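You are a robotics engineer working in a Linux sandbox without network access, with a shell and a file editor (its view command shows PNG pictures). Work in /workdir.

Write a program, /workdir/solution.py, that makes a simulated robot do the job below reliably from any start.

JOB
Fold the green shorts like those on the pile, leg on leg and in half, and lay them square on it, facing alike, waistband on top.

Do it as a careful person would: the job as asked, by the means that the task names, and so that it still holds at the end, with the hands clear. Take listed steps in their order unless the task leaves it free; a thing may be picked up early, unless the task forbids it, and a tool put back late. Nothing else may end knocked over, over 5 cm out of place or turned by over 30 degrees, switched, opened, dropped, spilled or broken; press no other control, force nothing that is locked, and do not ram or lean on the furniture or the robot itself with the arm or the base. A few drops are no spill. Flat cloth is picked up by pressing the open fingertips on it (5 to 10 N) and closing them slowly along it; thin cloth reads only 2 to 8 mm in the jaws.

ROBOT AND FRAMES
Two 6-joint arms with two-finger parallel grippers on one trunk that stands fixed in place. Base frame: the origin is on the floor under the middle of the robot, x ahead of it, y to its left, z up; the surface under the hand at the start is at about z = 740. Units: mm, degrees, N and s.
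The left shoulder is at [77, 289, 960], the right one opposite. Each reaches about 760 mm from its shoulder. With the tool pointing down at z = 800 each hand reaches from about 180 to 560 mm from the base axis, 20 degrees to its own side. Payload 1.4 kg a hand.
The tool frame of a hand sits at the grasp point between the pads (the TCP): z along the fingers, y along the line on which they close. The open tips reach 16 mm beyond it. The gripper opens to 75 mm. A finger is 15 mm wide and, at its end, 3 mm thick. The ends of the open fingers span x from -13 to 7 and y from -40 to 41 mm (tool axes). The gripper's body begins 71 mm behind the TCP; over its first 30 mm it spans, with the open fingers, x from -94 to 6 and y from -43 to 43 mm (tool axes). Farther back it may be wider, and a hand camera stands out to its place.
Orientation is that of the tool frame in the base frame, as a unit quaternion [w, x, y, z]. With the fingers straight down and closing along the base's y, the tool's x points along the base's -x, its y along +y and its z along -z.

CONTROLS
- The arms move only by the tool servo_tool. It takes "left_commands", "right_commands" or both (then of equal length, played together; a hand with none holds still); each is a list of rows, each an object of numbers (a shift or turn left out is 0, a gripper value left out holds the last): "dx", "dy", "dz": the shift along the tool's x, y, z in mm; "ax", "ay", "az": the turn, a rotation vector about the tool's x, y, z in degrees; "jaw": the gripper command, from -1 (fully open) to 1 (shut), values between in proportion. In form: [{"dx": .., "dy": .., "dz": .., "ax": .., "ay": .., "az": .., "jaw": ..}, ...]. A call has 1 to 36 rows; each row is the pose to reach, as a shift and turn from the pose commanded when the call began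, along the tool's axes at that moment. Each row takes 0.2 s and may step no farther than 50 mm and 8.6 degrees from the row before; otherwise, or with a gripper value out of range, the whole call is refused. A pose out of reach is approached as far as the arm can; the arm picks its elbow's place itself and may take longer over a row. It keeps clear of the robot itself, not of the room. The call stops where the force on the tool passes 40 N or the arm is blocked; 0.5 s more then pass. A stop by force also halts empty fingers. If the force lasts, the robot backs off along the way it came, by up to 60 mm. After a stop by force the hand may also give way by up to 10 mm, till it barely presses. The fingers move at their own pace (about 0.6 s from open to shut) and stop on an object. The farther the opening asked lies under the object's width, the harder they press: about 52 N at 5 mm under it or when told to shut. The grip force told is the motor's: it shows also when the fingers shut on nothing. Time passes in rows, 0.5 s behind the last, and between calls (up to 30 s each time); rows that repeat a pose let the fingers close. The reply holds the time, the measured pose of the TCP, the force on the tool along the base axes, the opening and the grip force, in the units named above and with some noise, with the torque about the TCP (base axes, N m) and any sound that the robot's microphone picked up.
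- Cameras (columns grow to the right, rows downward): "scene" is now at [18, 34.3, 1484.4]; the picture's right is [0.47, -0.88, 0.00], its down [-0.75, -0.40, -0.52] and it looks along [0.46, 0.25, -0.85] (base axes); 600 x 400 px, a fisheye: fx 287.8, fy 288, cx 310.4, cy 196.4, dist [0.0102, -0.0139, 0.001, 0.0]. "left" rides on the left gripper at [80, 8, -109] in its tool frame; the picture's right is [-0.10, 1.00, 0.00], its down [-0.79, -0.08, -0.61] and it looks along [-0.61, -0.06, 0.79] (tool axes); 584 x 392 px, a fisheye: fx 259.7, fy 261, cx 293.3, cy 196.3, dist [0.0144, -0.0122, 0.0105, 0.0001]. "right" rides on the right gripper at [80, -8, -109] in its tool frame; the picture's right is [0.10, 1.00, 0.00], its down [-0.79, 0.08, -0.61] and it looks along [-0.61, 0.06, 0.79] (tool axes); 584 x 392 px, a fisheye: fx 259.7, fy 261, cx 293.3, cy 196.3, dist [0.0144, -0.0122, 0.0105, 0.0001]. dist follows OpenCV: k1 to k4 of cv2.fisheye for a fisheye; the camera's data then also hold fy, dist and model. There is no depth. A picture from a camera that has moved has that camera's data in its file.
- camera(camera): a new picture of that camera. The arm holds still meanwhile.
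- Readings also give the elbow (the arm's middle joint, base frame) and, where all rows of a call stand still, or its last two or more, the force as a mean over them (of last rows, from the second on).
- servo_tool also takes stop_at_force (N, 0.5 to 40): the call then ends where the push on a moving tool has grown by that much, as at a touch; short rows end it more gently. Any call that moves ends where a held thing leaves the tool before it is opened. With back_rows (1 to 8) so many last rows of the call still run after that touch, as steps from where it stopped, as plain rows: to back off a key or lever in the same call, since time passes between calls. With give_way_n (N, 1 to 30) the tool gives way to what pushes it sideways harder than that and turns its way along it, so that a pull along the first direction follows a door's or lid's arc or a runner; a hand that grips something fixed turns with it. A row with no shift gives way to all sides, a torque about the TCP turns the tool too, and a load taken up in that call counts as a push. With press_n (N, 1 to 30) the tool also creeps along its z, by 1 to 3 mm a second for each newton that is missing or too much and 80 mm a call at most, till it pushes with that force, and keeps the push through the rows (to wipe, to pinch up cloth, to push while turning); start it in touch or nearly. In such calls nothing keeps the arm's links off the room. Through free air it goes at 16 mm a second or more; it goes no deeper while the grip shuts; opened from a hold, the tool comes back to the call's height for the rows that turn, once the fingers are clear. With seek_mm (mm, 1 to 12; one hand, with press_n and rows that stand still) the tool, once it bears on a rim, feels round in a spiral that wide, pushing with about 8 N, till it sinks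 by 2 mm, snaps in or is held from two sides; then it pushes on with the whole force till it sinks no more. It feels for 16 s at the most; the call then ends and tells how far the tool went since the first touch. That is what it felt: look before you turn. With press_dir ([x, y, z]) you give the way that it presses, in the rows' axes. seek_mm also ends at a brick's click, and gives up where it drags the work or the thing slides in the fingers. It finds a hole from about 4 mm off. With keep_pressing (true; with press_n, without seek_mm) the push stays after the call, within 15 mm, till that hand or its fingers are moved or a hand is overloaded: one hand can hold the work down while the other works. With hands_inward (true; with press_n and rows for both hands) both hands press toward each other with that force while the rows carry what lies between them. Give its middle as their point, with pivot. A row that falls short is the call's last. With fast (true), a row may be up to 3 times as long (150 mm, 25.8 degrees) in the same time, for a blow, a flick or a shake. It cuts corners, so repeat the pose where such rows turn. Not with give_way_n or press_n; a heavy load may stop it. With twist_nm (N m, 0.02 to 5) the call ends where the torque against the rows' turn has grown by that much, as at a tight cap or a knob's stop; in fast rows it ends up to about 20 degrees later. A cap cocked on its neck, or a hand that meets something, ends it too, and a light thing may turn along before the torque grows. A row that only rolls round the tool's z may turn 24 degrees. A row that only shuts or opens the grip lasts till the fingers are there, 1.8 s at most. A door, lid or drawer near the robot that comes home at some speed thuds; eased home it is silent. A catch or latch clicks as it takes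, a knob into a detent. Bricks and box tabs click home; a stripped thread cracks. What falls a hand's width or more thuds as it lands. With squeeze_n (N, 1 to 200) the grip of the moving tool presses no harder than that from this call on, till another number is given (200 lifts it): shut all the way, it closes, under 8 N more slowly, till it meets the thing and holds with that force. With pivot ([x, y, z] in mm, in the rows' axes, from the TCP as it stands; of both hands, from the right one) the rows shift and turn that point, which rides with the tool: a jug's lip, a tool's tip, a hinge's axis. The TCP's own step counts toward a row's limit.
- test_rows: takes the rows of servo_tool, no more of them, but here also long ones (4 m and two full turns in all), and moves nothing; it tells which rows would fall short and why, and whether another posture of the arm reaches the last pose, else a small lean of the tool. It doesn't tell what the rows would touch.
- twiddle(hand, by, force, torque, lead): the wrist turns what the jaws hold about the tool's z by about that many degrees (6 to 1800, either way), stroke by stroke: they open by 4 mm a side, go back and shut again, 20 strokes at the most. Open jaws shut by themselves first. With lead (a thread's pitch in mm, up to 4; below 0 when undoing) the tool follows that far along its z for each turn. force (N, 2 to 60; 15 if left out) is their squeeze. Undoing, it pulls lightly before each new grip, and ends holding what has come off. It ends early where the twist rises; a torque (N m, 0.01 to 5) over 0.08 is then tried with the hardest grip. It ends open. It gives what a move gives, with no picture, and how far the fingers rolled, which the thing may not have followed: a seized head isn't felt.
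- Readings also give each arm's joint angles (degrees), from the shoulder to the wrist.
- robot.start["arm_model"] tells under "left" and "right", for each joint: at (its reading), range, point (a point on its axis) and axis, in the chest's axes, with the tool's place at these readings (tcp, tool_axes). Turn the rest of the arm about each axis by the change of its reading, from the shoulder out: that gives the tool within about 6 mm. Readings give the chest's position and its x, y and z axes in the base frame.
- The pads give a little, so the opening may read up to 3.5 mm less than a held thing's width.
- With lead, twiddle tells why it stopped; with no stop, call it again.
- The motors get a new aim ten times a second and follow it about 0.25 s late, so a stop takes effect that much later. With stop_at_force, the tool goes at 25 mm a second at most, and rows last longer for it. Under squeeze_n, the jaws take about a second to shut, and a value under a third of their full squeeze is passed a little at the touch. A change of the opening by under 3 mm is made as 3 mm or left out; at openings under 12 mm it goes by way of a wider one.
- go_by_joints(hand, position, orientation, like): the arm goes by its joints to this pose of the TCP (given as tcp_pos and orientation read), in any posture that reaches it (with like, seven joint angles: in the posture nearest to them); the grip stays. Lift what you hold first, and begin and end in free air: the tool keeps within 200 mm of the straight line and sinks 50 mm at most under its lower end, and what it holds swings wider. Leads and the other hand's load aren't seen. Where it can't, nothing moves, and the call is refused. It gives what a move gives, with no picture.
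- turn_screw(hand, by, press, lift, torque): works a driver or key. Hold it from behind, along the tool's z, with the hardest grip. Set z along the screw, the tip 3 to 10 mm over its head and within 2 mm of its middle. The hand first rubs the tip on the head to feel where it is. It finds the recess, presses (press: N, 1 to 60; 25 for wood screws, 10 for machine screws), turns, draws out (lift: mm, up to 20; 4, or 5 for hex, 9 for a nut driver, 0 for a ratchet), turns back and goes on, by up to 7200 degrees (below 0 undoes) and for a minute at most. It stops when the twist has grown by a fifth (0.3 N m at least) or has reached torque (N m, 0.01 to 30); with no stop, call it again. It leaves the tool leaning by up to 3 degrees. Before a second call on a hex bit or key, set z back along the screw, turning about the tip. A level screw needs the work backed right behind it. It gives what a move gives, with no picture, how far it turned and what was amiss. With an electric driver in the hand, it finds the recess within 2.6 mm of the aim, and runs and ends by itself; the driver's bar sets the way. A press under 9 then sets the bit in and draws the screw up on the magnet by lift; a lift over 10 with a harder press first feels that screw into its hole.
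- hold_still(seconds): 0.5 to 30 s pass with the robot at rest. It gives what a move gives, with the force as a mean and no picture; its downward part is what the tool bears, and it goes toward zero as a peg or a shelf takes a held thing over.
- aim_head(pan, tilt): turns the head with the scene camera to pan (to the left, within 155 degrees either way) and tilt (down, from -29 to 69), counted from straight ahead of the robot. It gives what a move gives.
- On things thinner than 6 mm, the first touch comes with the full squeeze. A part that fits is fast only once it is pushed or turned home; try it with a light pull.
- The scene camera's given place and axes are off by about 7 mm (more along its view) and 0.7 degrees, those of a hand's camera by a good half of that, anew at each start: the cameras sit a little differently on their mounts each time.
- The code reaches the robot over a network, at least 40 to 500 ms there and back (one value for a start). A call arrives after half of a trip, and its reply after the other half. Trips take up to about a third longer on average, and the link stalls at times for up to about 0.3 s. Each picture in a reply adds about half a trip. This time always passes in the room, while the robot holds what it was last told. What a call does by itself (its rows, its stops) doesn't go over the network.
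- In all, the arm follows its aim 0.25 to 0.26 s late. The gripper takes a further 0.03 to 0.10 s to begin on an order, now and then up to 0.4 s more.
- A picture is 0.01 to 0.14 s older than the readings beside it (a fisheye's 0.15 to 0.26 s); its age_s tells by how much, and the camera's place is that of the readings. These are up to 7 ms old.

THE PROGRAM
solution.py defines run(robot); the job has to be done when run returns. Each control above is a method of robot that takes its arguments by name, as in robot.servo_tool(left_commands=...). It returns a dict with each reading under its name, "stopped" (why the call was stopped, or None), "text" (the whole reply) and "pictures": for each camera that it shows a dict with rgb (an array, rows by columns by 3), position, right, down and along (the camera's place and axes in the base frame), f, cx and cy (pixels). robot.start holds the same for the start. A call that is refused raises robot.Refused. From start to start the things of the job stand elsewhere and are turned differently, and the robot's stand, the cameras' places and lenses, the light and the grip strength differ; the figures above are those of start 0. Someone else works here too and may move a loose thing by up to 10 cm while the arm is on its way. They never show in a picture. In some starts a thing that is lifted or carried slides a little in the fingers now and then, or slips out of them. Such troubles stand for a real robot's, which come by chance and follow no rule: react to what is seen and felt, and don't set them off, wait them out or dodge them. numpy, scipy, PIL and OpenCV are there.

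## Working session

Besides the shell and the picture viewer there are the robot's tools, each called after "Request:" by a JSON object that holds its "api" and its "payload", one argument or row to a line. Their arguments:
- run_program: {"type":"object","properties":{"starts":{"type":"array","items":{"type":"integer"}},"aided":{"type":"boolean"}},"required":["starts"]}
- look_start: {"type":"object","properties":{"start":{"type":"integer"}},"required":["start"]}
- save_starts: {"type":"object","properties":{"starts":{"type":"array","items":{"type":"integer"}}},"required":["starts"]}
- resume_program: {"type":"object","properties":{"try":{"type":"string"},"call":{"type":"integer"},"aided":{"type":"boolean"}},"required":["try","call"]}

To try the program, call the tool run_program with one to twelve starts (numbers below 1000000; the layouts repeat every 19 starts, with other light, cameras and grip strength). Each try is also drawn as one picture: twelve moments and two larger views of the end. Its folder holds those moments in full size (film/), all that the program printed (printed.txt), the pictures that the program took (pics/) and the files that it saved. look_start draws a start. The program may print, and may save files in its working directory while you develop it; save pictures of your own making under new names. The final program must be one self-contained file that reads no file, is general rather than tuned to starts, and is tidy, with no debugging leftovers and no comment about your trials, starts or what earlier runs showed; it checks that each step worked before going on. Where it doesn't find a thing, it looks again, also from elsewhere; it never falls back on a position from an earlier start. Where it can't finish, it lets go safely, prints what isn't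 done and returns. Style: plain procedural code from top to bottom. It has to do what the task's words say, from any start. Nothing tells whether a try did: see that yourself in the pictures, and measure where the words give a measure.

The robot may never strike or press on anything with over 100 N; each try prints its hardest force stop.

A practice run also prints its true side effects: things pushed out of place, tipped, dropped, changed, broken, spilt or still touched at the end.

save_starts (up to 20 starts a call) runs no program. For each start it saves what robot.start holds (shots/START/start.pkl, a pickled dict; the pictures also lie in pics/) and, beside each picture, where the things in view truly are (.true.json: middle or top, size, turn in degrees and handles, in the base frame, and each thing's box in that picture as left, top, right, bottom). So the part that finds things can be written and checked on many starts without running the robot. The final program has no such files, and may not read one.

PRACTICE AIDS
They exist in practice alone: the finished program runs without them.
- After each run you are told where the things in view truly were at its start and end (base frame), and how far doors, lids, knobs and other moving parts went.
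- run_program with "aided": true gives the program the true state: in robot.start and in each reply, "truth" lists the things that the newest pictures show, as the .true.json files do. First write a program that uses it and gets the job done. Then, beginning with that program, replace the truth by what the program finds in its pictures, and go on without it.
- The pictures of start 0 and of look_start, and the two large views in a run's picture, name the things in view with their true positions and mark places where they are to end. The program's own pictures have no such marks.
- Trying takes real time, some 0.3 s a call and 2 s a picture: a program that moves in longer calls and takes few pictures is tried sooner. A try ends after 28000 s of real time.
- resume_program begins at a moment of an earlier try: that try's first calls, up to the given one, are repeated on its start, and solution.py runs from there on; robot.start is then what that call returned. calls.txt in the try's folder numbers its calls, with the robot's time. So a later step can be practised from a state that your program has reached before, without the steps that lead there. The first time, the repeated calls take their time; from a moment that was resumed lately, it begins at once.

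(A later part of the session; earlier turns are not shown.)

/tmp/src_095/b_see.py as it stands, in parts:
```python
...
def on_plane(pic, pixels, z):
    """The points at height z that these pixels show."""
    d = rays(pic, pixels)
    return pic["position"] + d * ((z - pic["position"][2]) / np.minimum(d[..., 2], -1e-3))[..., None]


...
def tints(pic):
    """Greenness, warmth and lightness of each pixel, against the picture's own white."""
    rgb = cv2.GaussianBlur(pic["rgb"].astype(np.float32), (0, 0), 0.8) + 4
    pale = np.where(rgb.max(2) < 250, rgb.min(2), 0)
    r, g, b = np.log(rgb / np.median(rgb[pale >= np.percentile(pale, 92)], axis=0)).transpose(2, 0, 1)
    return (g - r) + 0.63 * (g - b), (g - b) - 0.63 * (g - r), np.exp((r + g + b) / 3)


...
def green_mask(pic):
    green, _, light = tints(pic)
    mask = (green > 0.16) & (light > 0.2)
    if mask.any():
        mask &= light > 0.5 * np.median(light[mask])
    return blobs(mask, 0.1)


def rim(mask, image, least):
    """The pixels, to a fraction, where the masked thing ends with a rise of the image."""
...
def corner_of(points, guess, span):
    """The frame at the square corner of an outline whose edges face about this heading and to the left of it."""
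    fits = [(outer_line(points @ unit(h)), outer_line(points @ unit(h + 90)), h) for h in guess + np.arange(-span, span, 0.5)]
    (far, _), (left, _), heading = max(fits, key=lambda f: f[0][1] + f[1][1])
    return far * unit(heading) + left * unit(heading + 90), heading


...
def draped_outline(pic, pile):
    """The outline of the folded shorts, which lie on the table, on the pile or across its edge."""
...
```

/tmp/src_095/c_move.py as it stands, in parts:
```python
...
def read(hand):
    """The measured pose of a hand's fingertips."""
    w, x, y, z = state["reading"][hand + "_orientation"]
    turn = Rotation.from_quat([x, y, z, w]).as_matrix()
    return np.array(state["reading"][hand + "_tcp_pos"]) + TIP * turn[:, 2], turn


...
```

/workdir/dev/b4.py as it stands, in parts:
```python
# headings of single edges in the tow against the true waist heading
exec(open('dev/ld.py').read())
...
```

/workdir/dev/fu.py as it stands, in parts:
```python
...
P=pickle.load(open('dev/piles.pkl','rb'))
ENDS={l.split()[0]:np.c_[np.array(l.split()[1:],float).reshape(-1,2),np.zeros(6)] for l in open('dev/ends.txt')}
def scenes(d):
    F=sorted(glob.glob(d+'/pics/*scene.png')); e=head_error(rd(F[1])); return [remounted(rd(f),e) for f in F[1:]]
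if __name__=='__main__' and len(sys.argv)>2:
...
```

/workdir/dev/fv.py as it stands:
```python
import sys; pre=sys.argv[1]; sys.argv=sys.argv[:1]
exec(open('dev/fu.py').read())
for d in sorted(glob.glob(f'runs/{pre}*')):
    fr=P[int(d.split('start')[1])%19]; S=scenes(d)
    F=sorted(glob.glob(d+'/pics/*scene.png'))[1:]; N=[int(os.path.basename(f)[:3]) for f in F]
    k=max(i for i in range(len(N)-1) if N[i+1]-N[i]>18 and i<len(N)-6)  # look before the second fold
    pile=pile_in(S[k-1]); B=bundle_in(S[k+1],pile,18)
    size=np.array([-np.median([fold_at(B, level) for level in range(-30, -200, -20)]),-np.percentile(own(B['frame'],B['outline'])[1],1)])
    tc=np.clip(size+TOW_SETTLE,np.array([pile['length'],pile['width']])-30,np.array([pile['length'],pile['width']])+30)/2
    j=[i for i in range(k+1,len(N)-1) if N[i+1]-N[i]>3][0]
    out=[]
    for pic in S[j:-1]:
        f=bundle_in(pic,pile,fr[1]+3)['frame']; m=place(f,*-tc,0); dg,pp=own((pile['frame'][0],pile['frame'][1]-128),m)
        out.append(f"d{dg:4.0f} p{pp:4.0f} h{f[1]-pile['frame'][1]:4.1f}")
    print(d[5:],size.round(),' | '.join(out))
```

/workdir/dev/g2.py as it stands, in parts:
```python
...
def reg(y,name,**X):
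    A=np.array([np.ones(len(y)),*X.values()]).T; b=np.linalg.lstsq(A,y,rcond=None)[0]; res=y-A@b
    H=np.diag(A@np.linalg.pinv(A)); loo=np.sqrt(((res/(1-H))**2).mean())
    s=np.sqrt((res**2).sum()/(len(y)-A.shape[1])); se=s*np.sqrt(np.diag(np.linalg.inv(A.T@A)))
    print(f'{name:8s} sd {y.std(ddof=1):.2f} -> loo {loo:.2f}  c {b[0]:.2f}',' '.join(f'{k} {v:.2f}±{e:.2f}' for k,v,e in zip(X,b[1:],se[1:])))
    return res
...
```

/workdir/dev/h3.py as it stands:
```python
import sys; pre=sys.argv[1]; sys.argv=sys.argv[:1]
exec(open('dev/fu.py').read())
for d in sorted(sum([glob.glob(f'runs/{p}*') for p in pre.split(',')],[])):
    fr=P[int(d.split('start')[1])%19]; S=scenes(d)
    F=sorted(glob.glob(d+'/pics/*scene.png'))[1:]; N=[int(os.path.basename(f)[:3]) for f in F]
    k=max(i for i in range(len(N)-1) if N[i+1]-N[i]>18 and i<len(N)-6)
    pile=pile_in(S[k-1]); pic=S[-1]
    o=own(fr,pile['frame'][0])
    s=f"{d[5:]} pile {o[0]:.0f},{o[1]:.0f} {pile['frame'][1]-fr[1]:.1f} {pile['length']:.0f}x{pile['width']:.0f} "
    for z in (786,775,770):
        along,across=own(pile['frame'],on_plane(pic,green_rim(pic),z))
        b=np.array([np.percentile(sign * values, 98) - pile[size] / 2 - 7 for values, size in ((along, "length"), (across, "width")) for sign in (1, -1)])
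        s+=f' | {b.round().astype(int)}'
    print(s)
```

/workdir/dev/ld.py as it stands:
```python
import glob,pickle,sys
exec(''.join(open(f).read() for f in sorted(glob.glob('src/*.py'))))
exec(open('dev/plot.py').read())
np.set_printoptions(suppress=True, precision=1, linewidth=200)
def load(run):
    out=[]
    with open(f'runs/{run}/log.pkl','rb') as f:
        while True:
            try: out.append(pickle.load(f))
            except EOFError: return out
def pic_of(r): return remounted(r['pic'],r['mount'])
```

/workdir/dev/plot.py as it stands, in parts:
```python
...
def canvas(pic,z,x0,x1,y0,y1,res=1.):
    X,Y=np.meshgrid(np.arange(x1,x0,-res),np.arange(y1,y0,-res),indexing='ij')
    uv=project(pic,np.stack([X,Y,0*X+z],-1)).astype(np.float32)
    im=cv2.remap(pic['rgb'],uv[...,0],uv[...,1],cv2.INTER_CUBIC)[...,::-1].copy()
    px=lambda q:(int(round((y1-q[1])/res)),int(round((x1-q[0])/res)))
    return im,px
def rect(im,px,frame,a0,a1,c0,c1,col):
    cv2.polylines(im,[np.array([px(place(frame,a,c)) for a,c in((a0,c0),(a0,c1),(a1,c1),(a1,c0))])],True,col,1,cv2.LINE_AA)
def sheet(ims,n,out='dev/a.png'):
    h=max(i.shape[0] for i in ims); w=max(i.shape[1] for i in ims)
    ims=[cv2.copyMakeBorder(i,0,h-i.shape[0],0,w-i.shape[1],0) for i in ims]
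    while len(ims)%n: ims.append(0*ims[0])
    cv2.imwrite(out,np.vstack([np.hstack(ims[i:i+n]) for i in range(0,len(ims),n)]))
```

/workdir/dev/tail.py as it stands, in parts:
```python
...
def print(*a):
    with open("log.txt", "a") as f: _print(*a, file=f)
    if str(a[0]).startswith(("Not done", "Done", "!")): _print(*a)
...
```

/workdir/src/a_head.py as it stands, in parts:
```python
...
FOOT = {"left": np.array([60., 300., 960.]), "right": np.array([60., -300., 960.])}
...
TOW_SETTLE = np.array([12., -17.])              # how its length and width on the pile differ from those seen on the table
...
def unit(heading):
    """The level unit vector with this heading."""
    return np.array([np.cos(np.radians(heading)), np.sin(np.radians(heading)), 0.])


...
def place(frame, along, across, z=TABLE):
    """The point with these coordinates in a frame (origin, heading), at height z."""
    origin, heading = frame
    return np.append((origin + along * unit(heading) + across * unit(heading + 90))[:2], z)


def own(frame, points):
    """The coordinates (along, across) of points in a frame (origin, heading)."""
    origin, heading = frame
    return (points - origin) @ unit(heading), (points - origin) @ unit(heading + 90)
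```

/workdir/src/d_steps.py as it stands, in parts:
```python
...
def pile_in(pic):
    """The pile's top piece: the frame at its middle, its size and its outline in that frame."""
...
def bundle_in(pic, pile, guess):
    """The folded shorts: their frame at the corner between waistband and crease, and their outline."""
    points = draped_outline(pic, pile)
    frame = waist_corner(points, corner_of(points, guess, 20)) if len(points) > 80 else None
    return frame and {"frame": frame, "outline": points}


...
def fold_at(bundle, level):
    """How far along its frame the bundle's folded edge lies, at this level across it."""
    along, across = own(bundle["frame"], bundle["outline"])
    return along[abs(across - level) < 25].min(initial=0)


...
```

```bash
cd /workdir; cat >> dev/ends.txt <<'E'
095_start229 365 -608  470 -757 461 -753 519 -646 528 -631  481 -460
095_start233 419 -527  430 -715 418 -708 544 -619 566 -602  593 -436
095_start235 398 -504  502 -656 492 -659 551 -520 548 -501  502 -340
095_start237 385 -718  532 -836 510 -840 545 -696 544 -691  458 -530
095_start239 411 -635  504 -801 480 -801 556 -675 562 -671  545 -489
095_start240 489 -496  565 -668 538 -665 637 -526 633 -538  623 -358
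095_start241 362 -479  368 -668 331 -658 490 -578 478 -591  550 -418
095_start242 434 -528  515 -686 479 -700 593 -574 592 -558  583 -383
095_start243 349 -629  469 -764 462 -759 512 -642 518 -613  455 -462
095_start244 389 -618  524 -733 519 -755 543 -614 538 -597  465 -440
095_start245 438 -474  493 -655 465 -661 571 -543 589 -525  595 -351
095_start246 320 -534  414 -700 369 -705 477 -558 469 -577  454 -392
E
python3 dev/fu.py 095 6; python3 dev/fv.py 095; python3 dev/h3.py 095
```

```text
095_start229 mid (-18,14) hems (65,-148) (57,-143) waist (129,-45) (140,-32) (117,144) seen a -144..140 c -140..153 edges [  1.  -0. -14. -10.] size [  0. -24.]
095_start233 mid (-10,13) hems (43,-168) (30,-164) waist (132,-48) (150,-27) (139,141) seen a -151..148 c -170..159 edges [ 11.   7. -14.   9.] size [18. -4.]
095_start235 mid (-19,15) hems (48,-157) (38,-157) waist (126,-35) (128,-16) (119,151) seen a -143..134 c -158..166 edges [-11.  -1.  -7.  -1.] size [-12.  -8.]
095_start237 mid (-14,18) hems (67,-153) (45,-147) waist (140,-33) (141,-28) (134,155) seen a -136..141 c -139..172 edges [ 2. -8. -1. -6.] size [-6. -6.]
095_start239 mid (-22,4) hems (59,-169) (35,-167) waist (120,-46) (126,-43) (122,140) seen a -151..132 c -157..152 edges [-13.   7. -19.  10.] size [-6. -9.]
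095_start240 mid (-11,13) hems (47,-166) (20,-160) waist (133,-32) (128,-44) (137,136) seen a -153..148 c -163..156 edges [ -2.   9. -16.   7.] size [ 7. -9.]
095_start241 mid (-6,10) hems (70,-163) (32,-167) waist (149,-33) (143,-50) (145,137) seen a -141..158 c -157..155 edges [ 10.  -3. -18.   9.] size [ 7. -9.]
095_start242 mid (-6,0) hems (64,-163) (27,-174) waist (149,-57) (150,-41) (153,135) seen a -140..157 c -155..148 edges [ 14.  -4. -24.  16.] size [ 9. -8.]
095_start243 mid (-17,6) hems (44,-164) (39,-157) waist (129,-67) (146,-43) (144,121) seen a -146..144 c -169..145 edges [  7.   2. -28.   6.] size [  8. -22.]
095_start244 mid (-30,23) hems (52,-134) (40,-153) waist (115,-31) (116,-14) (108,159) seen a -154..121 c -141..179 edges [-23.  10.   7.  -6.] size [-13.   1.]
095_start245 mid (-2,10) hems (66,-167) (38,-175) waist (136,-50) (152,-30) (146,144) seen a -144..149 c -162..154 edges [ 13.  -0. -15.  16.] size [13.  1.]
095_start246 mid (-16,13) hems (63,-160) (18,-161) waist (138,-24) (129,-42) (130,143) seen a -147..142 c -152..167 edges [-1.  3. -5.  3.] size [ 3. -3.]
[-14.2  11.5 132.8 142.2   0.8   1.7 -12.8   4.5] [ 7.8  6.1 13.8 10.  11.5  5.4  9.8  8.5]
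095_start229 [258. 294.] d-162 p -14 h-2.9 | d -23 p  -1 h 4.8 | d  -5 p  -5 h 3.1 | d   1 p  -5 h 3.3 | d   1 p  -5 h 3.3
095_start233 [260. 319.] d-150 p  25 h13.8 | d -15 p   8 h 1.8 | d   0 p   5 h 3.2 | d   1 p   5 h 3.4
095_start235 [245. 308.] d-158 p   5 h 1.8 | d -15 p  -3 h 6.5 | d  -3 p  -7 h 3.3 | d  -3 p  -5 h 4.9
095_start237 [266. 310.] d-129 p -27 h-0.0 | d  -3 p  -1 h 2.2 | d  -1 p  -0 h 2.0
095_start239 [256. 307.] d-128 p  -6 h 1.8 | d -17 p  -2 h 5.3 | d -12 p  -4 h 4.0 | d  12 p  -6 h 3.5 | d  12 p  -6 h 3.7
095_start240 [251. 318.] d-132 p  35 h 4.8 | d  -9 p  11 h 5.5 | d   2 p   6 h 3.3 | d   2 p   5 h 3.0
095_start241 [268. 314.] d-155 p  19 h 8.6 | d -20 p   9 h 1.3 | d  -3 p   9 h 1.7 | d  -3 p  10 h 1.4
095_start242 [271. 321.] d-132 p  11 h-12.0 | d -16 p  12 h-0.6 | d   2 p  15 h-0.3 | d   1 p  16 h 0.2
095_start243 [269. 304.] d-172 p  -5 h 3.5 | d -22 p  10 h 3.3 | d   7 p   9 h 0.8 | d   7 p   9 h 0.7
095_start244 [237. 311.] d-128 p -11 h 3.0 | d -13 p  -0 h 8.2 | d   1 p  -3 h 6.5 | d   1 p  -2 h 6.1
095_start245 [258. 325.] d-119 p  23 h 2.8 | d  -8 p   9 h-1.3 | d  -3 p  12 h 1.2 | d  -1 p  13 h 0.9 | d  -1 p  12 h 0.7
095_start246 [252. 314.] d-128 p   0 h-6.7 | d -15 p   8 h 6.6 | d   1 p   3 h 2.8 | d   1 p   2 h 2.6
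095_start229 pile 3,4 0.5 272x300  | [ -8   4  -5 -18] | [ -2   2 -13  -5] | [  1   1 -17   0]
095_start233 pile 3,4 0.0 272x304  | [ -3  17 -15  11] | [  8  11 -19  21] | [ 12   9 -21  25]
095_start235 pile 3,4 0.0 273x302  | [-14   5   2   0] | [-8  3 -5 12] | [-5  2 -8 17]
095_start237 pile 1,5 0.5 273x299  | [ -3  -5  14 -17] | [ 0 -3  4 -1] | [ 1 -2 -1  6]
095_start239 pile 3,4 0.5 273x301  | [-20  14  -9   0] | [-12  11 -17  13] | [ -9   9 -21  19]
095_start240 pile 3,4 0.0 271x300  | [ -3  17 -16   4] | [  6  13 -22  16] | [ 10  11 -25  21]
095_start241 pile 3,4 -0.5 271x303  | [  7   6 -11   0] | [ 18   0 -14   7] | [ 22  -2 -15  11]
095_start242 pile 3,5 0.0 271x301  | [  4   5 -11  -1] | [ 13   1 -17  10] | [ 16   0 -20  15]
095_start243 pile 2,4 0.0 273x302  | [ -1   5 -12   8] | [  3   6 -21  22] | [  4   7 -25  28]
095_start244 pile 1,4 0.0 271x299  | [-19  13  13 -16] | [-15  13   4  -3] | [-13  13   0   4]
095_start245 pile 3,4 0.5 270x301  | [  0  10 -14   4] | [  9   5 -19  13] | [ 13   3 -21  18]
095_start246 pile 1,5 0.5 271x302  | [-7  8  0 -4] | [-1  6 -7  8] | [  2   5 -10  13]
```

View /workdir/dev/a.png

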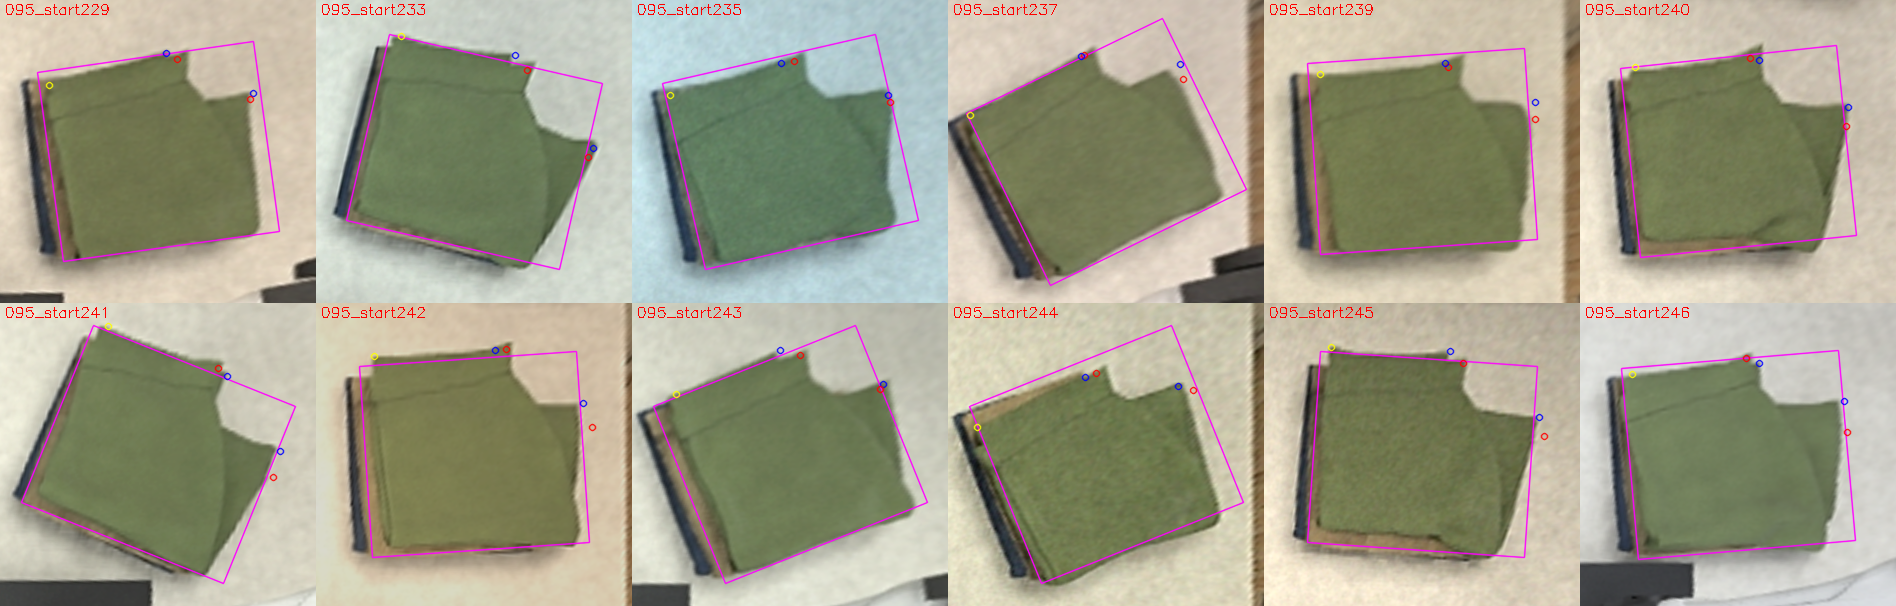

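```bash
cd /workdir; cat > dev/h6.py <<'E'
import sys; sys.argv=sys.argv[:1]
exec(open('dev/fu.py').read())
ims=[]; OUT=[]
for d in sorted(glob.glob('runs/094*')+glob.glob('runs/095*')):
    fr=P[int(d.split('start')[1])%19]; S=scenes(d)
    F=sorted(glob.glob(d+'/pics/*scene.png'))[1:]; N=[int(os.path.basename(f)[:3]) for f in F]
    k=max(i for i in range(len(N)-1) if N[i+1]-N[i]>18 and i<len(N)-6)
    pile=pile_in(S[k-1]); j=[i for i in range(k+1,len(N)-1) if N[i+1]-N[i]>3][0]
    g=18; B=[]
    for pic in S[k+1:-1]:
        b=bundle_in(pic,pile,g); g=b['frame'][1]; B.append(b)
    print(d[5:],round(pile['frame'][1]),'headings',[round(b['frame'][1]-pile['frame'][1]) for b in B[:j-k]],'|',[round(b['frame'][1]-pile['frame'][1]) for b in B[j-k:]])
    a,c=own(fr,on_plane(S[-1],rim(green_mask(S[-1]),-tints(S[-1])[0],0.2),780))
    OUT.append(dict(d=d[5:],fr=fr,pile=pile,B=B,j=j-k-1,E=ENDS[d[5:]],seen=(a,c)))
    pic=S[j]; b=B[j-k-1]; c=fr[0]
    im,px=canvas(pic,765,c[0]-180,c[0]+300,c[1]-150,c[1]+330,480/316)
    im=np.clip(im*(215/np.percentile(im,90)),0,255).astype(np.uint8)
    rect(im,px,fr,-139,139,-158.5,158.5,(255,0,255)); rect(im,px,b['frame'],-260,0,-310,0,(255,255,0))
    for q in b['outline'][::3]: cv2.circle(im,px(q),1,(255,0,0),-1)
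    cv2.putText(im,d[5:],(4,14),0,0.5,(0,0,255),1); ims.append(im)
sheet(ims,6); pickle.dump(OUT,open('dev/h6.pkl','wb'))
E
python3 dev/h6.py
```

```text
094_start209 12 headings [5, 37, 45, 20, 3, -1] | [4, 1, 2, 3]
094_start210 9 headings [14, 18, 44, 24, 10, 7] | [10, 4, 4]
094_start211 -2 headings [24, 33, 56, 39, 19, 8, 1] | [4, 5, 5]
094_start212 14 headings [9, 43, 49, 25, 7, 5] | [4, 3, 3]
094_start213 6 headings [18, 41, 56, 33, 10, 2] | [5, 4, 4]
094_start215 -14 headings [37, 29, 22, 19, 35, 18, 3] | [5, 5, 6]
094_start217 10 headings [10, 35, 56, 31, 5, -15] | [4, 5, 5, 5]
094_start218 27 headings [-5, 15, 13, 9, 6, 2] | [3, 4]
094_start219 25 headings [-5, 17, 13, 2, -2, -2] | [4, 1, 1]
094_start221 6 headings [11, 44, 69, 52, 29, 10] | [4, 4, 5, 5]
094_start225 22 headings [-1, -11, -28, -31, -8, -3] | [3, 3, 0, 0]
094_start226 -4 headings [23, 33, 50, 48, 20, -3] | [-4, -3, -3]
095_start229 8 headings [12, 21, 45, 22, 0, -3] | [5, 3, 3, 3]Traceback (most recent call last):
  File "/workdir/dev/h6.py", line 11, in <module>
    b=bundle_in(pic,pile,g); g=b['frame'][1]; B.append(b)
                               ~^^^^^^^^^
TypeError: 'NoneType' object is not subscriptable
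```

View /workdir/dev/a.png

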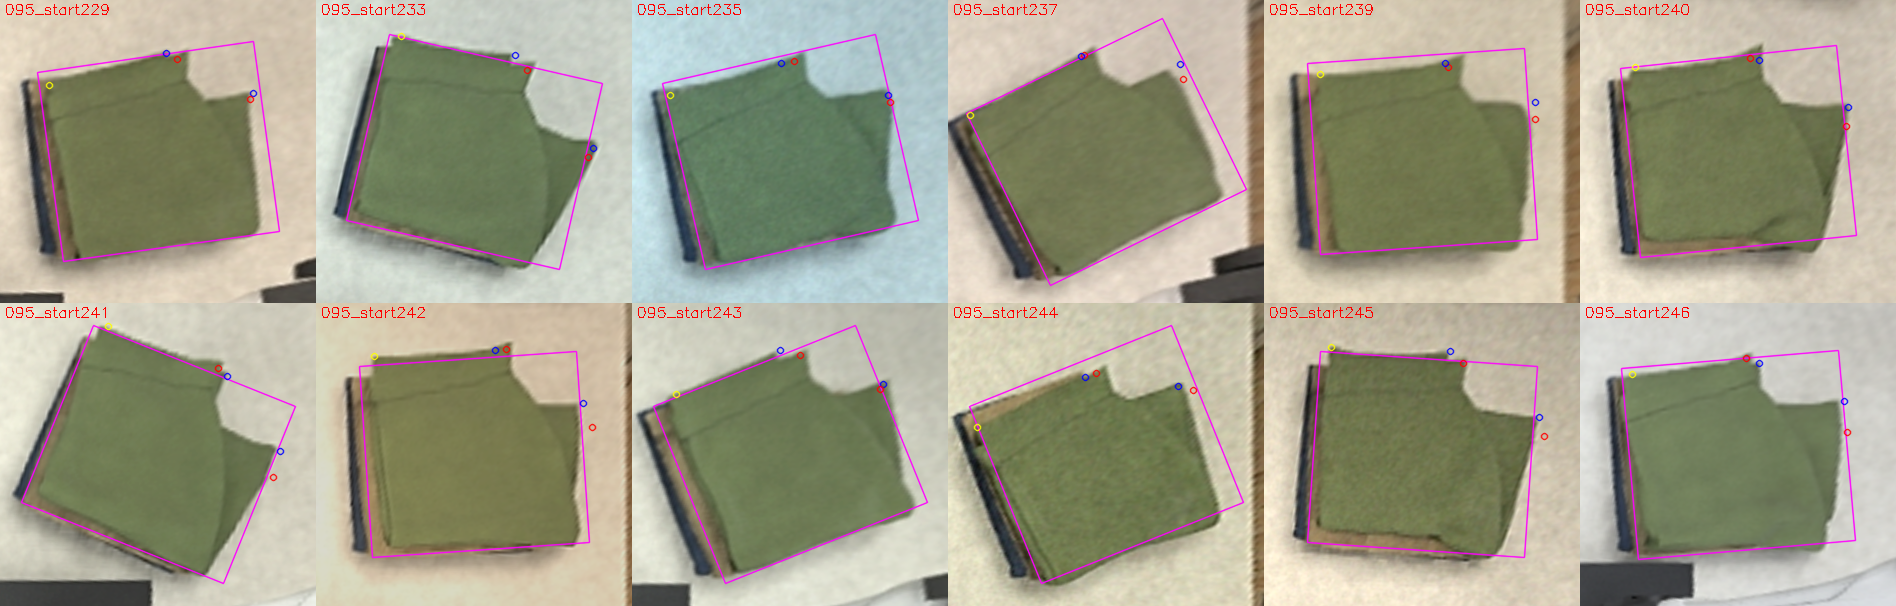

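```bash
cd /workdir; python3 - <<'E'
s=open('dev/h6.py').read()
s=s.replace("b=bundle_in(pic,pile,g); g=b['frame'][1]; B.append(b)","g=corner_of(draped_outline(pic,pile),g,40)[1]; b=bundle_in(pic,pile,g) or B[-1]; g=b['frame'][1]; B.append(b)")
open('dev/h6.py','w').write(s)
E
python3 dev/h6.py
```

```text
094_start209 12 headings [5, -35, -41, -71, -86, -89] | [-90, -92, -92, -92]
094_start210 9 headings [14, 60, 51, 24, 10, 7] | [10, 4, 4]
094_start211 -2 headings [24, -5, -19, -49, -59, -71, -88] | [-92, -91, -92]
094_start212 14 headings [9, -32, -36, -70, -81, -79] | [-91, -93, -92]
094_start213 6 headings [18, 64, 56, 29, 8, 2] | [5, 4, 4]
094_start215 -14 headings [37, 12, -2, -28, -47, -70, -92] | [-80, -81, -81]
094_start217 10 headings [10, -29, -27, -56, -85, -110] | [-88, -88, -88, -88]
094_start218 27 headings [-5, 15, 13, 9, 6, 2] | [3, 4]
094_start219 25 headings [-5, 21, 13, 1, -2, -2] | [3, 1, 1]
094_start221 6 headings [11, -31, -9, -9, 28, 10] | [4, 4, 5, 5]
094_start225 22 headings [-1, 31, 21, 3, -4, -3] | [3, 3, 0, 0]
094_start226 -4 headings [23, -5, 2, 47, 15, -3] | [-4, -3, -3]
095_start229 8 headings [12, -24, -33, -66, -78, -87] | [-85, -87, -87, -89]
095_start233 -13 headings [38, 8, -1, -29, -43, -76] | [-96, -97, -110]
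095_start235 13 headings [7, -32, -32, -53, -70, -92] | [-85, -98, -97]
095_start237 26 headings [-3, 14, 11, 4, 2, 0] | [2, 2]
095_start239 4 headings [16, -17, -25, -25, 18, 7, 2] | [5, 4, 4, 4]
095_start240 6 headings [14, -21, -4, 12, 23, 5] | [5, 3, 3]
095_start241 -22 headings [45, 17, 3, -30, -54, -86] | [-86, -89, -97]
095_start242 4 headings [16, -14, -10, 1, 8, -12] | [0, 0, 0]
095_start243 22 headings [1, 23, 17, 7, 4] | [3, 1, 1]
095_start244 22 headings [-5, 35, 34, 14, 5, 3] | [8, 6, 6]
095_start245 -4 headings [22, -9, -5, -33, -69, -90] | [-93, -95, -95, -105]
095_start246 6 headings [14, 60, 49, 18, 2, -7] | [7, 3, 3]
```

View /workdir/dev/a.png

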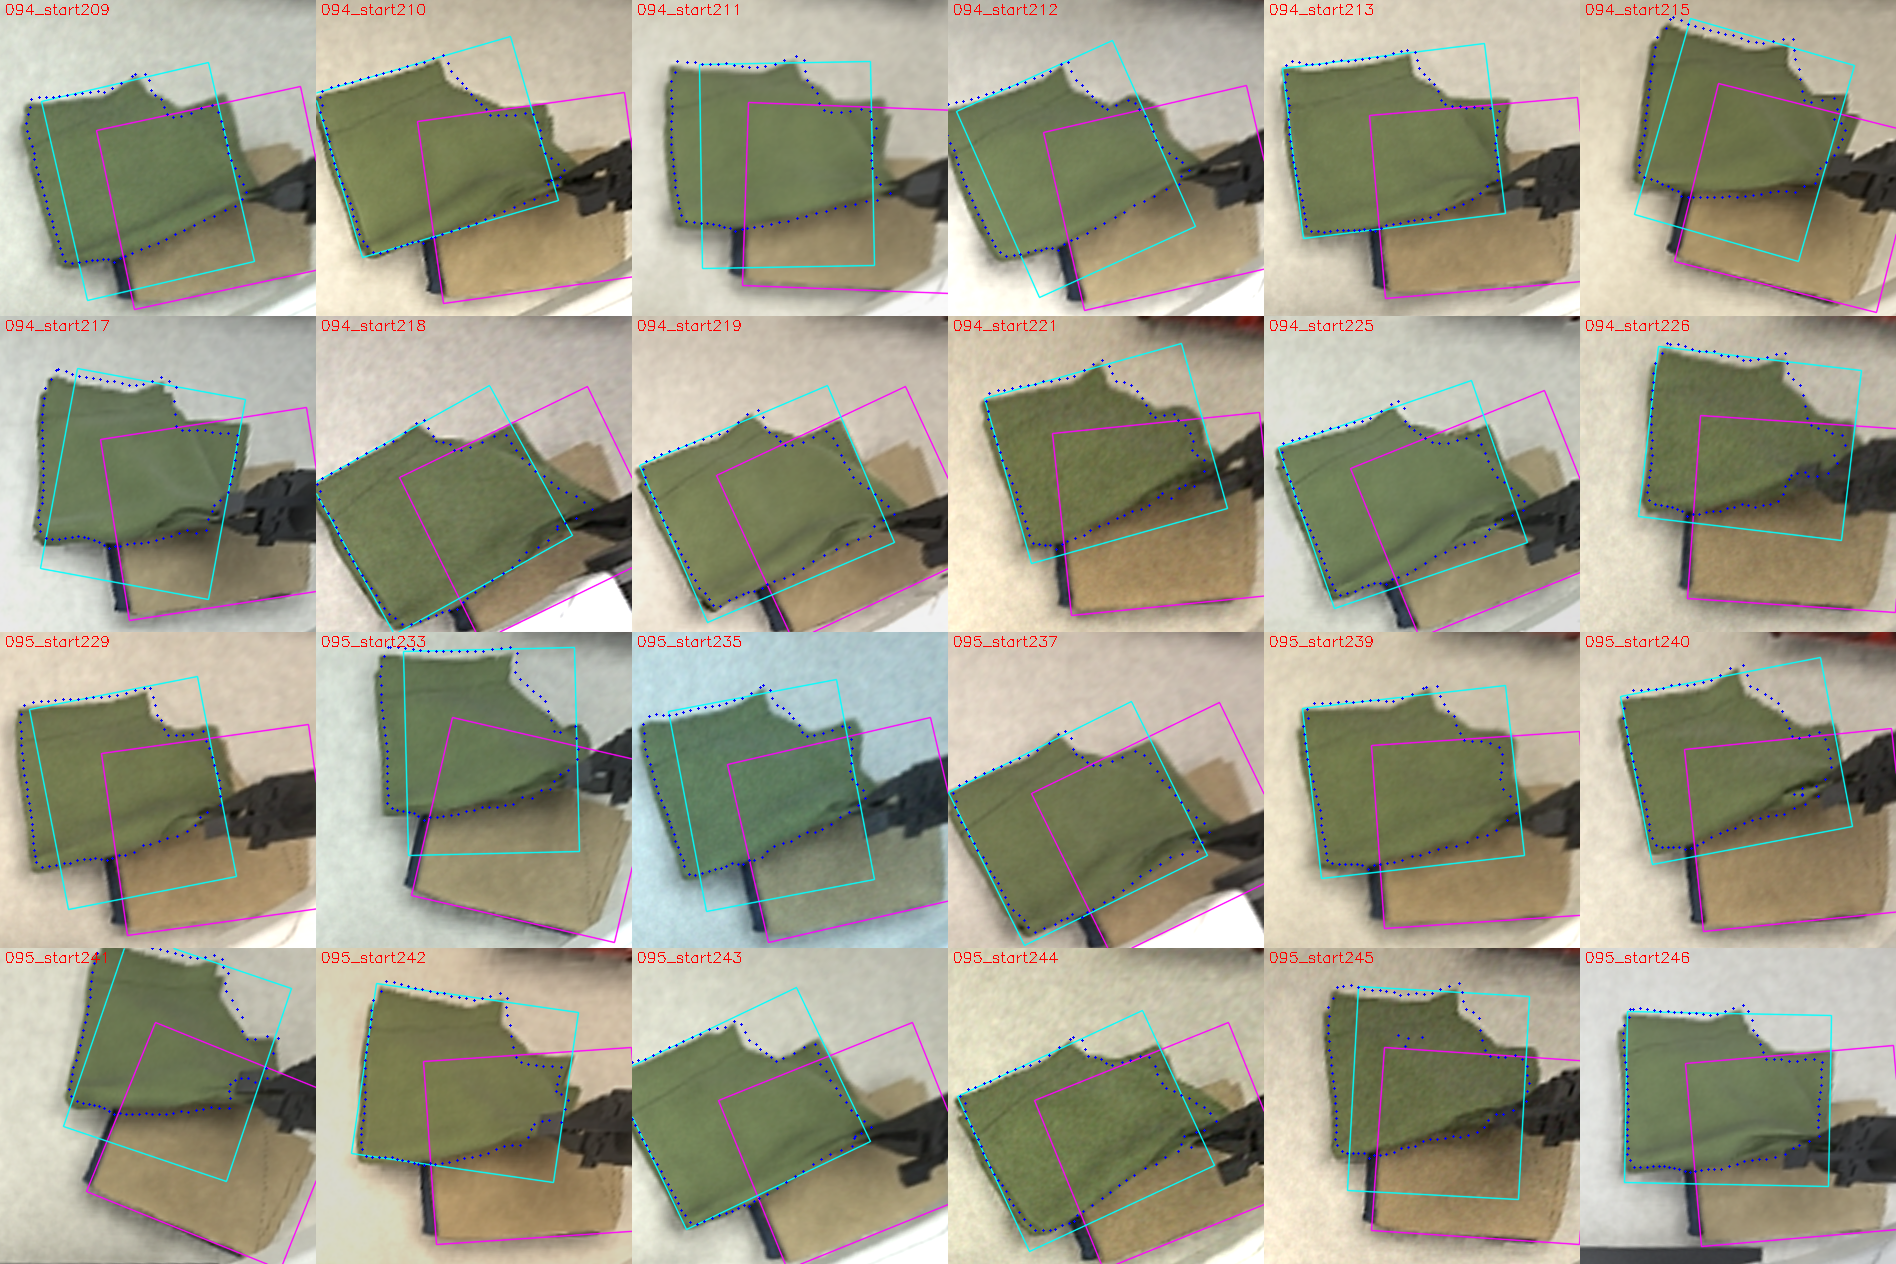

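```bash
cd /workdir; cat > dev/h6.py <<'E'
import sys; pre=sys.argv[1]; sys.argv=sys.argv[:1]
exec(open('dev/fu.py').read())
OUT=[]
for d in sorted(sum([glob.glob(f'runs/{p}*') for p in pre.split(',')],[])):
    fr=P[int(d.split('start')[1])%19]; S=scenes(d)
    F=sorted(glob.glob(d+'/pics/*scene.png'))[1:]; N=[int(os.path.basename(f)[:3]) for f in F]
    k=max(i for i in range(len(N)-1) if N[i+1]-N[i]>18 and i<len(N)-6)
    pile=pile_in(S[k-1]); j=[i for i in range(k+1,len(N)-1) if N[i+1]-N[i]>3][0]
    B0=bundle_in(S[k+1],pile,18); Ba=bundle_in(S[j],pile,fr[1]+3); Bs=[bundle_in(p,pile,fr[1]+3) for p in S[j+1:]]
    if d[5:] in ENDS: E=ENDS[d[5:]]
    else:
        t=[t for r in load(d[5:]) for t in r['truth'] or [] if t['name']=='green shorts'][-1]; E=np.array([t['centre'],*t['own_corners'],t['neck']],float)*[1,1,0]
    a,c=own(fr,on_plane(S[-1],rim(green_mask(S[-1]),-tints(S[-1])[0],0.2),780))
    OUT.append(dict(d=d[5:],fr=fr,pile=pile,B0=B0,Ba=Ba,Bs=Bs,E=E,seen=(a,c),cam=S[-1]['position']))
pickle.dump(OUT,open('dev/h6.pkl','wb'))
E
python3 dev/h6.py 093,094,095
cat > dev/h7.py <<'E'
import sys,itertools; sys.argv=sys.argv[:1]+['x']
exec(open('dev/g2.py').read().split('R=[]')[0])
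O=pickle.load(open('dev/h6.pkl','rb')); g=lambda f:np.array([f(r) for r in O],float)
for r in O:
    B=r['B0']; pile=r['pile']; r['size']=np.array([-np.median([fold_at(B, level) for level in range(-30, -200, -20)]),-np.percentile(own(B['frame'],B['outline'])[1],1)])
    like=np.array([pile['length'],pile['width']]); r['tc']=np.clip(r['size']+TOW_SETTLE,like-30,like+30)/2
    dp=lambda b:(*own((pile['frame'][0],pile['frame'][1]-128),place(b['frame'],*-r['tc'],0)),b['frame'][1]-pile['frame'][1])
    r['arr'],r['first'],r['last'],r['final']=dp(r['Ba']),dp(r['Bs'][0]),dp(r['Bs'][-2]),dp(r['Bs'][-1])
    Q=r['Q']=np.array(own(r['fr'],r['E'])).T; a,c=r['seen']
    e=r['edges']=np.array([Q[3:,0].max()-139,-a.min()-5-139,max(Q[5,1],c.max()-12)-158.5,-Q[1:3,1].min()-158.5])
    r['box']=np.array([e[0]-e[1],e[2]-e[3]])/2; r['cen']=Q[0]-[-16,17]
pu,du=unit(-38)[:2],unit(-128)[:2]
adj=g(lambda r:2.3*(r['d'][:3]>='095'))
X=dict(parr=g(lambda r:r['arr'][1]),harr=g(lambda r:r['arr'][2]),darr=g(lambda r:r['arr'][0]+135),H=g(lambda r:r['fr'][1]),x=g(lambda r:r['fr'][0][0]-410),y=g(lambda r:r['fr'][0][1]+570),
       l=g(lambda r:r['size'][0]-260),w=g(lambda r:r['size'][1]-314),far=g(lambda r:max(0,np.linalg.norm((place(r['pile']['frame'],-110,-110)-FOOT['right'])[:2])-560)))
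def loo(y,ks):
    A=np.array([np.ones(len(y)),*[X[k] for k in ks]]).T; H=np.diag(A@np.linalg.pinv(A)); return np.sqrt((((y-A@np.linalg.pinv(A)@y)/(1-H))**2).mean())
Y=dict(pbox=g(lambda r:r['box']@pu)-adj,pcen=g(lambda r:r['cen']@pu)-adj,pfirst=g(lambda r:r['first'][1])-adj,hfirst=g(lambda r:r['first'][2]),dfirst=g(lambda r:r['first'][0]),
       dbox=g(lambda r:r['box']@du-r['last'][0]),dcen=g(lambda r:r['cen']@du-r['last'][0]),pres=g(lambda r:r['box']@pu-r['last'][1]),len=g(lambda r:r['edges'][:2].sum()),wid=g(lambda r:r['edges'][2:].sum()))
if __name__=='__main__':
  for name,y in Y.items():
    print('==',name,y.mean().round(1),y.std().round(1))
    for n in (1,2,3):
        for ks in sorted(itertools.combinations(X,n),key=lambda ks:loo(y,ks))[:1+(name[0]=='p')]: reg(y,name,**{k:X[k] for k in ks})
  e=g(lambda r:r['edges']); print(e.mean(0),e.std(0)); print('d last',g(lambda r:r['last'][0]).mean())
E
python3 dev/h7.py
```

```text
== pbox -0.3 9.2
pbox     sd 9.36 -> loo 8.53  c -0.67 l 0.55±0.17
pbox     sd 9.36 -> loo 9.01  c 0.75 parr 0.20±0.08
pbox     sd 9.36 -> loo 6.77  c 0.79 parr 0.30±0.06 l 0.74±0.14Traceback (most recent call last):
  File "/workdir/dev/h7.py", line 24, in <module>
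    for ks in sorted(itertools.combinations(X,n),key=lambda ks:loo(y,ks))[:1+(name[0]=='p')]: reg(y,name,**{k:X[k] for k in ks})
                                                                                              ~~~^^^^^^^^^^^^^^^^^^^^^^^^^^^^^^^
TypeError: reg() got multiple values for argument 'y'
```

```bash
cd /workdir; sed -i 's/,x=g(lambda/,px=g(lambda/; s/,y=g(lambda/,py=g(lambda/' dev/h7.py; python3 dev/h7.py
```

```text
== pbox -0.3 9.2
pbox     sd 9.36 -> loo 8.53  c -0.67 l 0.55±0.17
pbox     sd 9.36 -> loo 9.01  c 0.75 parr 0.20±0.08
pbox     sd 9.36 -> loo 6.77  c 0.79 parr 0.30±0.06 l 0.74±0.14
pbox     sd 9.36 -> loo 8.31  c -0.08 py 0.04±0.02 l 0.64±0.17
pbox     sd 9.36 -> loo 6.32  c 1.49 parr 0.37±0.06 harr -0.46±0.16 l 0.69±0.13
pbox     sd 9.36 -> loo 6.70  c 0.04 parr 0.35±0.07 l 0.67±0.13 far 0.09±0.04
== pcen 0.6 8.9
pcen     sd 8.98 -> loo 8.46  c 1.67 parr 0.21±0.08
pcen     sd 8.98 -> loo 8.78  c 0.31 l 0.39±0.17
pcen     sd 8.98 -> loo 7.22  c 1.70 parr 0.29±0.07 l 0.57±0.15
pcen     sd 8.98 -> loo 7.75  c 2.55 parr 0.31±0.08 harr -0.58±0.20
pcen     sd 8.98 -> loo 6.53  c 1.25 parr 0.43±0.07 harr -0.67±0.16 far 0.18±0.04
pcen     sd 8.98 -> loo 6.62  c 2.44 parr 0.36±0.07 harr -0.49±0.17 l 0.52±0.13
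== pfirst -0.4 6.9
pfirst   sd 7.00 -> loo 6.54  c 0.48 parr 0.17±0.06
pfirst   sd 7.00 -> loo 7.11  c -0.51 l 0.16±0.14
pfirst   sd 7.00 -> loo 5.88  c 1.21 parr 0.25±0.06 harr -0.48±0.15
pfirst   sd 7.00 -> loo 6.26  c -0.79 parr 0.27±0.07 H 0.22±0.09
pfirst   sd 7.00 -> loo 5.32  c 1.44 parr 0.45±0.08 harr -0.67±0.14 py -0.06±0.02
pfirst   sd 7.00 -> loo 5.48  c 0.49 parr 0.32±0.06 harr -0.53±0.14 far 0.10±0.04
== hfirst 3.8 2.6
hfirst   sd 2.63 -> loo 2.56  c 3.51 parr -0.06±0.02
hfirst   sd 2.63 -> loo 2.33  c 3.50 parr -0.08±0.02 l -0.14±0.05
hfirst   sd 2.63 -> loo 2.32  c 3.43 parr -0.08±0.02 darr -0.04±0.02 l -0.15±0.05
== dfirst -14.3 5.6
dfirst   sd 5.69 -> loo 5.06  c -15.50 far 0.11±0.03
dfirst   sd 5.69 -> loo 4.57  c -15.18 parr 0.15±0.05 far 0.15±0.03
dfirst   sd 5.69 -> loo 4.30  c -15.56 l -0.25±0.09 w 0.33±0.10 far 0.14±0.03
== dbox 1.6 5.5
dbox     sd 5.57 -> loo 3.59  c 2.92 parr 0.24±0.03
dbox     sd 5.57 -> loo 3.57  c 2.49 parr 0.28±0.04 H 0.07±0.05
dbox     sd 5.57 -> loo 3.60  c 2.44 parr 0.27±0.04 darr -0.03±0.04 H 0.07±0.05
== dcen 0.9 3.3
dcen     sd 3.34 -> loo 3.33  c 0.84 darr -0.06±0.03
dcen     sd 3.34 -> loo 3.29  c 0.27 darr -0.06±0.03 H 0.07±0.04
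dcen     sd 3.34 -> loo 3.35  c 0.24 darr -0.06±0.03 H 0.06±0.05 far 0.01±0.02
== pres 1.8 4.6
pres     sd 4.61 -> loo 3.97  c 1.55 l 0.34±0.07
pres     sd 4.61 -> loo 4.55  c 2.64 H -0.11±0.05
pres     sd 4.61 -> loo 3.65  c 2.51 H -0.12±0.04 l 0.35±0.07
pres     sd 4.61 -> loo 3.82  c 1.80 py 0.02±0.01 l 0.38±0.07
pres     sd 4.61 -> loo 3.65  c 2.44 darr -0.05±0.04 H -0.12±0.04 l 0.34±0.07
pres     sd 4.61 -> loo 3.66  c 2.48 H -0.14±0.05 l 0.34±0.07 far 0.02±0.03
== len 1.6 7.7
len      sd 7.82 -> loo 7.38  c 2.54 parr 0.19±0.07
len      sd 7.82 -> loo 6.15  c 2.57 parr 0.26±0.06 l 0.52±0.13
len      sd 7.82 -> loo 6.10  c 2.51 parr 0.21±0.06 l 0.49±0.12 w 0.26±0.16
== wid -4.2 9.2
wid      sd 9.36 -> loo 6.71  c -3.63 w 1.01±0.17
wid      sd 9.36 -> loo 6.40  c -4.30 parr -0.14±0.06 w 1.16±0.17
wid      sd 9.36 -> loo 5.77  c -4.97 parr -0.21±0.06 harr 0.45±0.15 w 1.11±0.15
[-0.1  1.7 -4.  -0.2] [ 8.9  7.3 11.8 10. ]
d last 0.41700374806034174
```

```bash
cd /workdir; python3 dev/h2.py; cat > dev/h8.py <<'E'
__name__='x'
exec(open('dev/h7.py').read())
for r in sorted(O,key=lambda r:int(r['d'].split('start')[1])%19):
    far=max(0,np.linalg.norm((place(r['pile']['frame'],-110,-110)-FOOT['right'])[:2])-560)
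    print(int(r['d'].split('start')[1])%19,r['d'],r['fr'][0][:2],round(r['fr'][1]),'arr',np.round(r['arr']),'q',round(r['arr'][1]-1.55*(r['arr'][2]-2.3)+0.26*far),'l',round(r['size'][0]),'pbox',round(r['box']@pu),'pcen',round(r['cen']@pu),'h',round(r['final'][2]))
E
python3 dev/h8.py
```

```text
first                  n  40 st   49±11 D -119.1 A 184 gp 0.00 rms 3.8 (mean 2.3) -> 1.6
left 450-900           n  12 st   -0± 7 D -118.8 A 175 gp 0.00 rms 6.1 (mean -5.5) -> 2.3
left 350-450           n  43 st  -12±26 D -113.2 A 223 gp 0.00 rms 6.4 (mean -5.7) -> 2.6
left 270-350           n  37 st  -39±20 D -123.5 A 200 gp 0.00 rms 5.6 (mean -4.1) -> 3.8
left 200-270           n  35 st  -38±16 D -132.6 A 178 gp 0.00 rms 3.5 (mean -2.2) -> 1.9
left 120-200           n  35 st  -26±23 D -127.0 A 193 gp 0.00 rms 2.3 (mean -1.6) -> 1.2
left 0-120             n  40 st    1±11 D -132.3 A 242 gp 0.00 rms 3.2 (mean 1.9) -> 2.6
far                    n  92 st  -21±27 D -115.0 A 218 gp 0.00 rms 6.0 (mean -5.0) -> 3.2
first                  n  40 st   49±11 D -119.2 A 184 gp -0.01 rms 3.8 (mean 2.3) -> 1.6
left 450-900           n  12 st   -0± 7 D -117.5 A 200 gp 0.37 rms 6.1 (mean -5.5) -> 2.2
left 350-450           n  43 st  -12±26 D -112.6 A 221 gp 0.24 rms 6.4 (mean -5.7) -> 2.6
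left 270-350           n  37 st  -39±20 D -121.3 A 203 gp 0.45 rms 5.6 (mean -4.1) -> 3.7
left 200-270           n  35 st  -38±16 D -131.9 A 179 gp 0.08 rms 3.5 (mean -2.2) -> 1.9
left 120-200           n  35 st  -26±23 D -126.1 A 193 gp 0.22 rms 2.3 (mean -1.6) -> 1.2
left 0-120             n  40 st    1±11 D -131.9 A 233 gp 0.12 rms 3.2 (mean 1.9) -> 2.6
far                    n  92 st  -21±27 D -114.6 A 217 gp 0.29 rms 6.0 (mean -5.0) -> 3.1
0 094_start209 [ 399. -587.] 12 arr [-121.  -19.   -1.] q -15 l 264 pbox -8 pcen -4 h 5
1 094_start210 [ 385. -619.] 8 arr [-155.  -12.    7.] q -20 l 272 pbox -11 pcen -15 h 3
1 095_start229 [ 385. -619.] 8 arr [-162.  -14.   -3.] q -6 l 258 pbox 2 pcen 0 h 4
2 094_start211 [ 407. -654.] -2 arr [-128.  -25.    1.] q -23 l 261 pbox -8 pcen -8 h 5
3 094_start212 [ 420. -612.] 13 arr [-160.  -17.    5.] q -21 l 261 pbox -9 pcen -1 h 3
4 094_start213 [ 368. -527.] 5 arr [-149.   -9.    2.] q -8 l 268 pbox -1 pcen -7 h 5
5 093_start157 [ 426. -542.] -13 arr [-115.    1.    1.] q 2 l 256 pbox -8 pcen -8 h 6
5 095_start233 [ 426. -542.] -13 arr [-150.   25.   14.] q 7 l 260 pbox 8 pcen 7 h 4
6 094_start215 [ 395. -586.] -14 arr [-133.   -4.    3.] q -4 l 261 pbox -8 pcen -5 h 5
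7 093_start159 [ 420. -514.] 13 arr [-130.  -19.   -6.] q -7 l 266 pbox 0 pcen -2 h 2
7 095_start235 [ 420. -514.] 13 arr [-158.    5.    2.] q 6 l 245 pbox -3 pcen -1 h 4
8 094_start217 [ 448. -530.] 9 arr [-135.   -9.  -15.] q 18 l 270 pbox -3 pcen 0 h 6
9 093_start161 [ 405. -728.] 26 arr [-136.  -17.   -4.] q 14 l 270 pbox 19 pcen 19 h 3
9 093_start180 [ 405. -728.] 26 arr [-143.  -16.   -1.] q 10 l 265 pbox 6 pcen 14 h 3
9 094_start218 [ 405. -728.] 26 arr [-131.  -32.    2.] q -10 l 270 pbox -6 pcen -5 h 5
9 095_start237 [ 405. -728.] 26 arr [-129.  -27.   -0.] q -2 l 266 pbox 2 pcen 1 h 2
10 093_start162 [ 424. -669.] 25 arr [-128.  -18.    1.] q -5 l 264 pbox 4 pcen 0 h 3
10 094_start219 [ 424. -669.] 25 arr [-122.  -21.   -2.] q -6 l 263 pbox -4 pcen -5 h 1
11 093_start163 [ 433. -637.] 4 arr [-123.   -8.    6.] q -13 l 272 pbox 5 pcen 5 h 4
11 095_start239 [ 433. -637.] 4 arr [-128.   -6.    2.] q -5 l 256 pbox 1 pcen 4 h 2
12 093_start164 [ 501. -508.] 6 arr [-153.   16.   18.] q -9 l 246 pbox -13 pcen -11 h 3
12 094_start221 [ 501. -508.] 6 arr [-124.   23.   10.] q 12 l 254 pbox 1 pcen 8 h 4
12 095_start240 [ 501. -508.] 6 arr [-132.   35.    5.] q 31 l 251 pbox 2 pcen 7 h 1
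13 093_start165 [ 364. -491.] -22 arr [-156.   11.    7.] q 4 l 256 pbox 2 pcen 2 h 4
13 095_start241 [ 364. -491.] -22 arr [-155.   19.    9.] q 9 l 268 pbox 13 pcen 12 h 5
14 093_start166 [ 440. -528.] 4 arr [-128.   -9.  -10.] q 11 l 269 pbox 12 pcen 13 h 1
14 095_start242 [ 440. -528.] 4 arr [-132.   11.  -12.] q 33 l 271 pbox 19 pcen 18 h 0
15 093_start167 [ 367. -628.] 22 arr [-169.  -15.    4.] q -18 l 263 pbox -2 pcen 1 h 2
15 095_start243 [ 367. -628.] 22 arr [-172.   -5.    3.] q -7 l 269 pbox 12 pcen 6 h 1
16 093_start168 [ 425. -628.] 22 arr [-122.  -23.   -5.] q -12 l 249 pbox -17 pcen -11 h 4
16 094_start225 [ 425. -628.] 22 arr [-122.  -11.   -3.] q -3 l 257 pbox -1 pcen -3 h 0
16 095_start244 [ 425. -628.] 22 arr [-128.  -11.    3.] q -12 l 237 pbox -17 pcen -14 h 4
17 094_start226 [ 439. -484.] -4 arr [-118.   26.   -3.] q 35 l 257 pbox 20 pcen 20 h -2
17 095_start245 [ 439. -484.] -4 arr [-119.   23.    3.] q 22 l 258 pbox 15 pcen 16 h 2
18 093_start170 [ 337. -546.] 5 arr [-116.  -35.  -13.] q -11 l 258 pbox -5 pcen -5 h 6
18 095_start246 [ 337. -546.] 5 arr [-128.    0.   -7.] q 14 l 252 pbox 0 pcen 2 h 3
```

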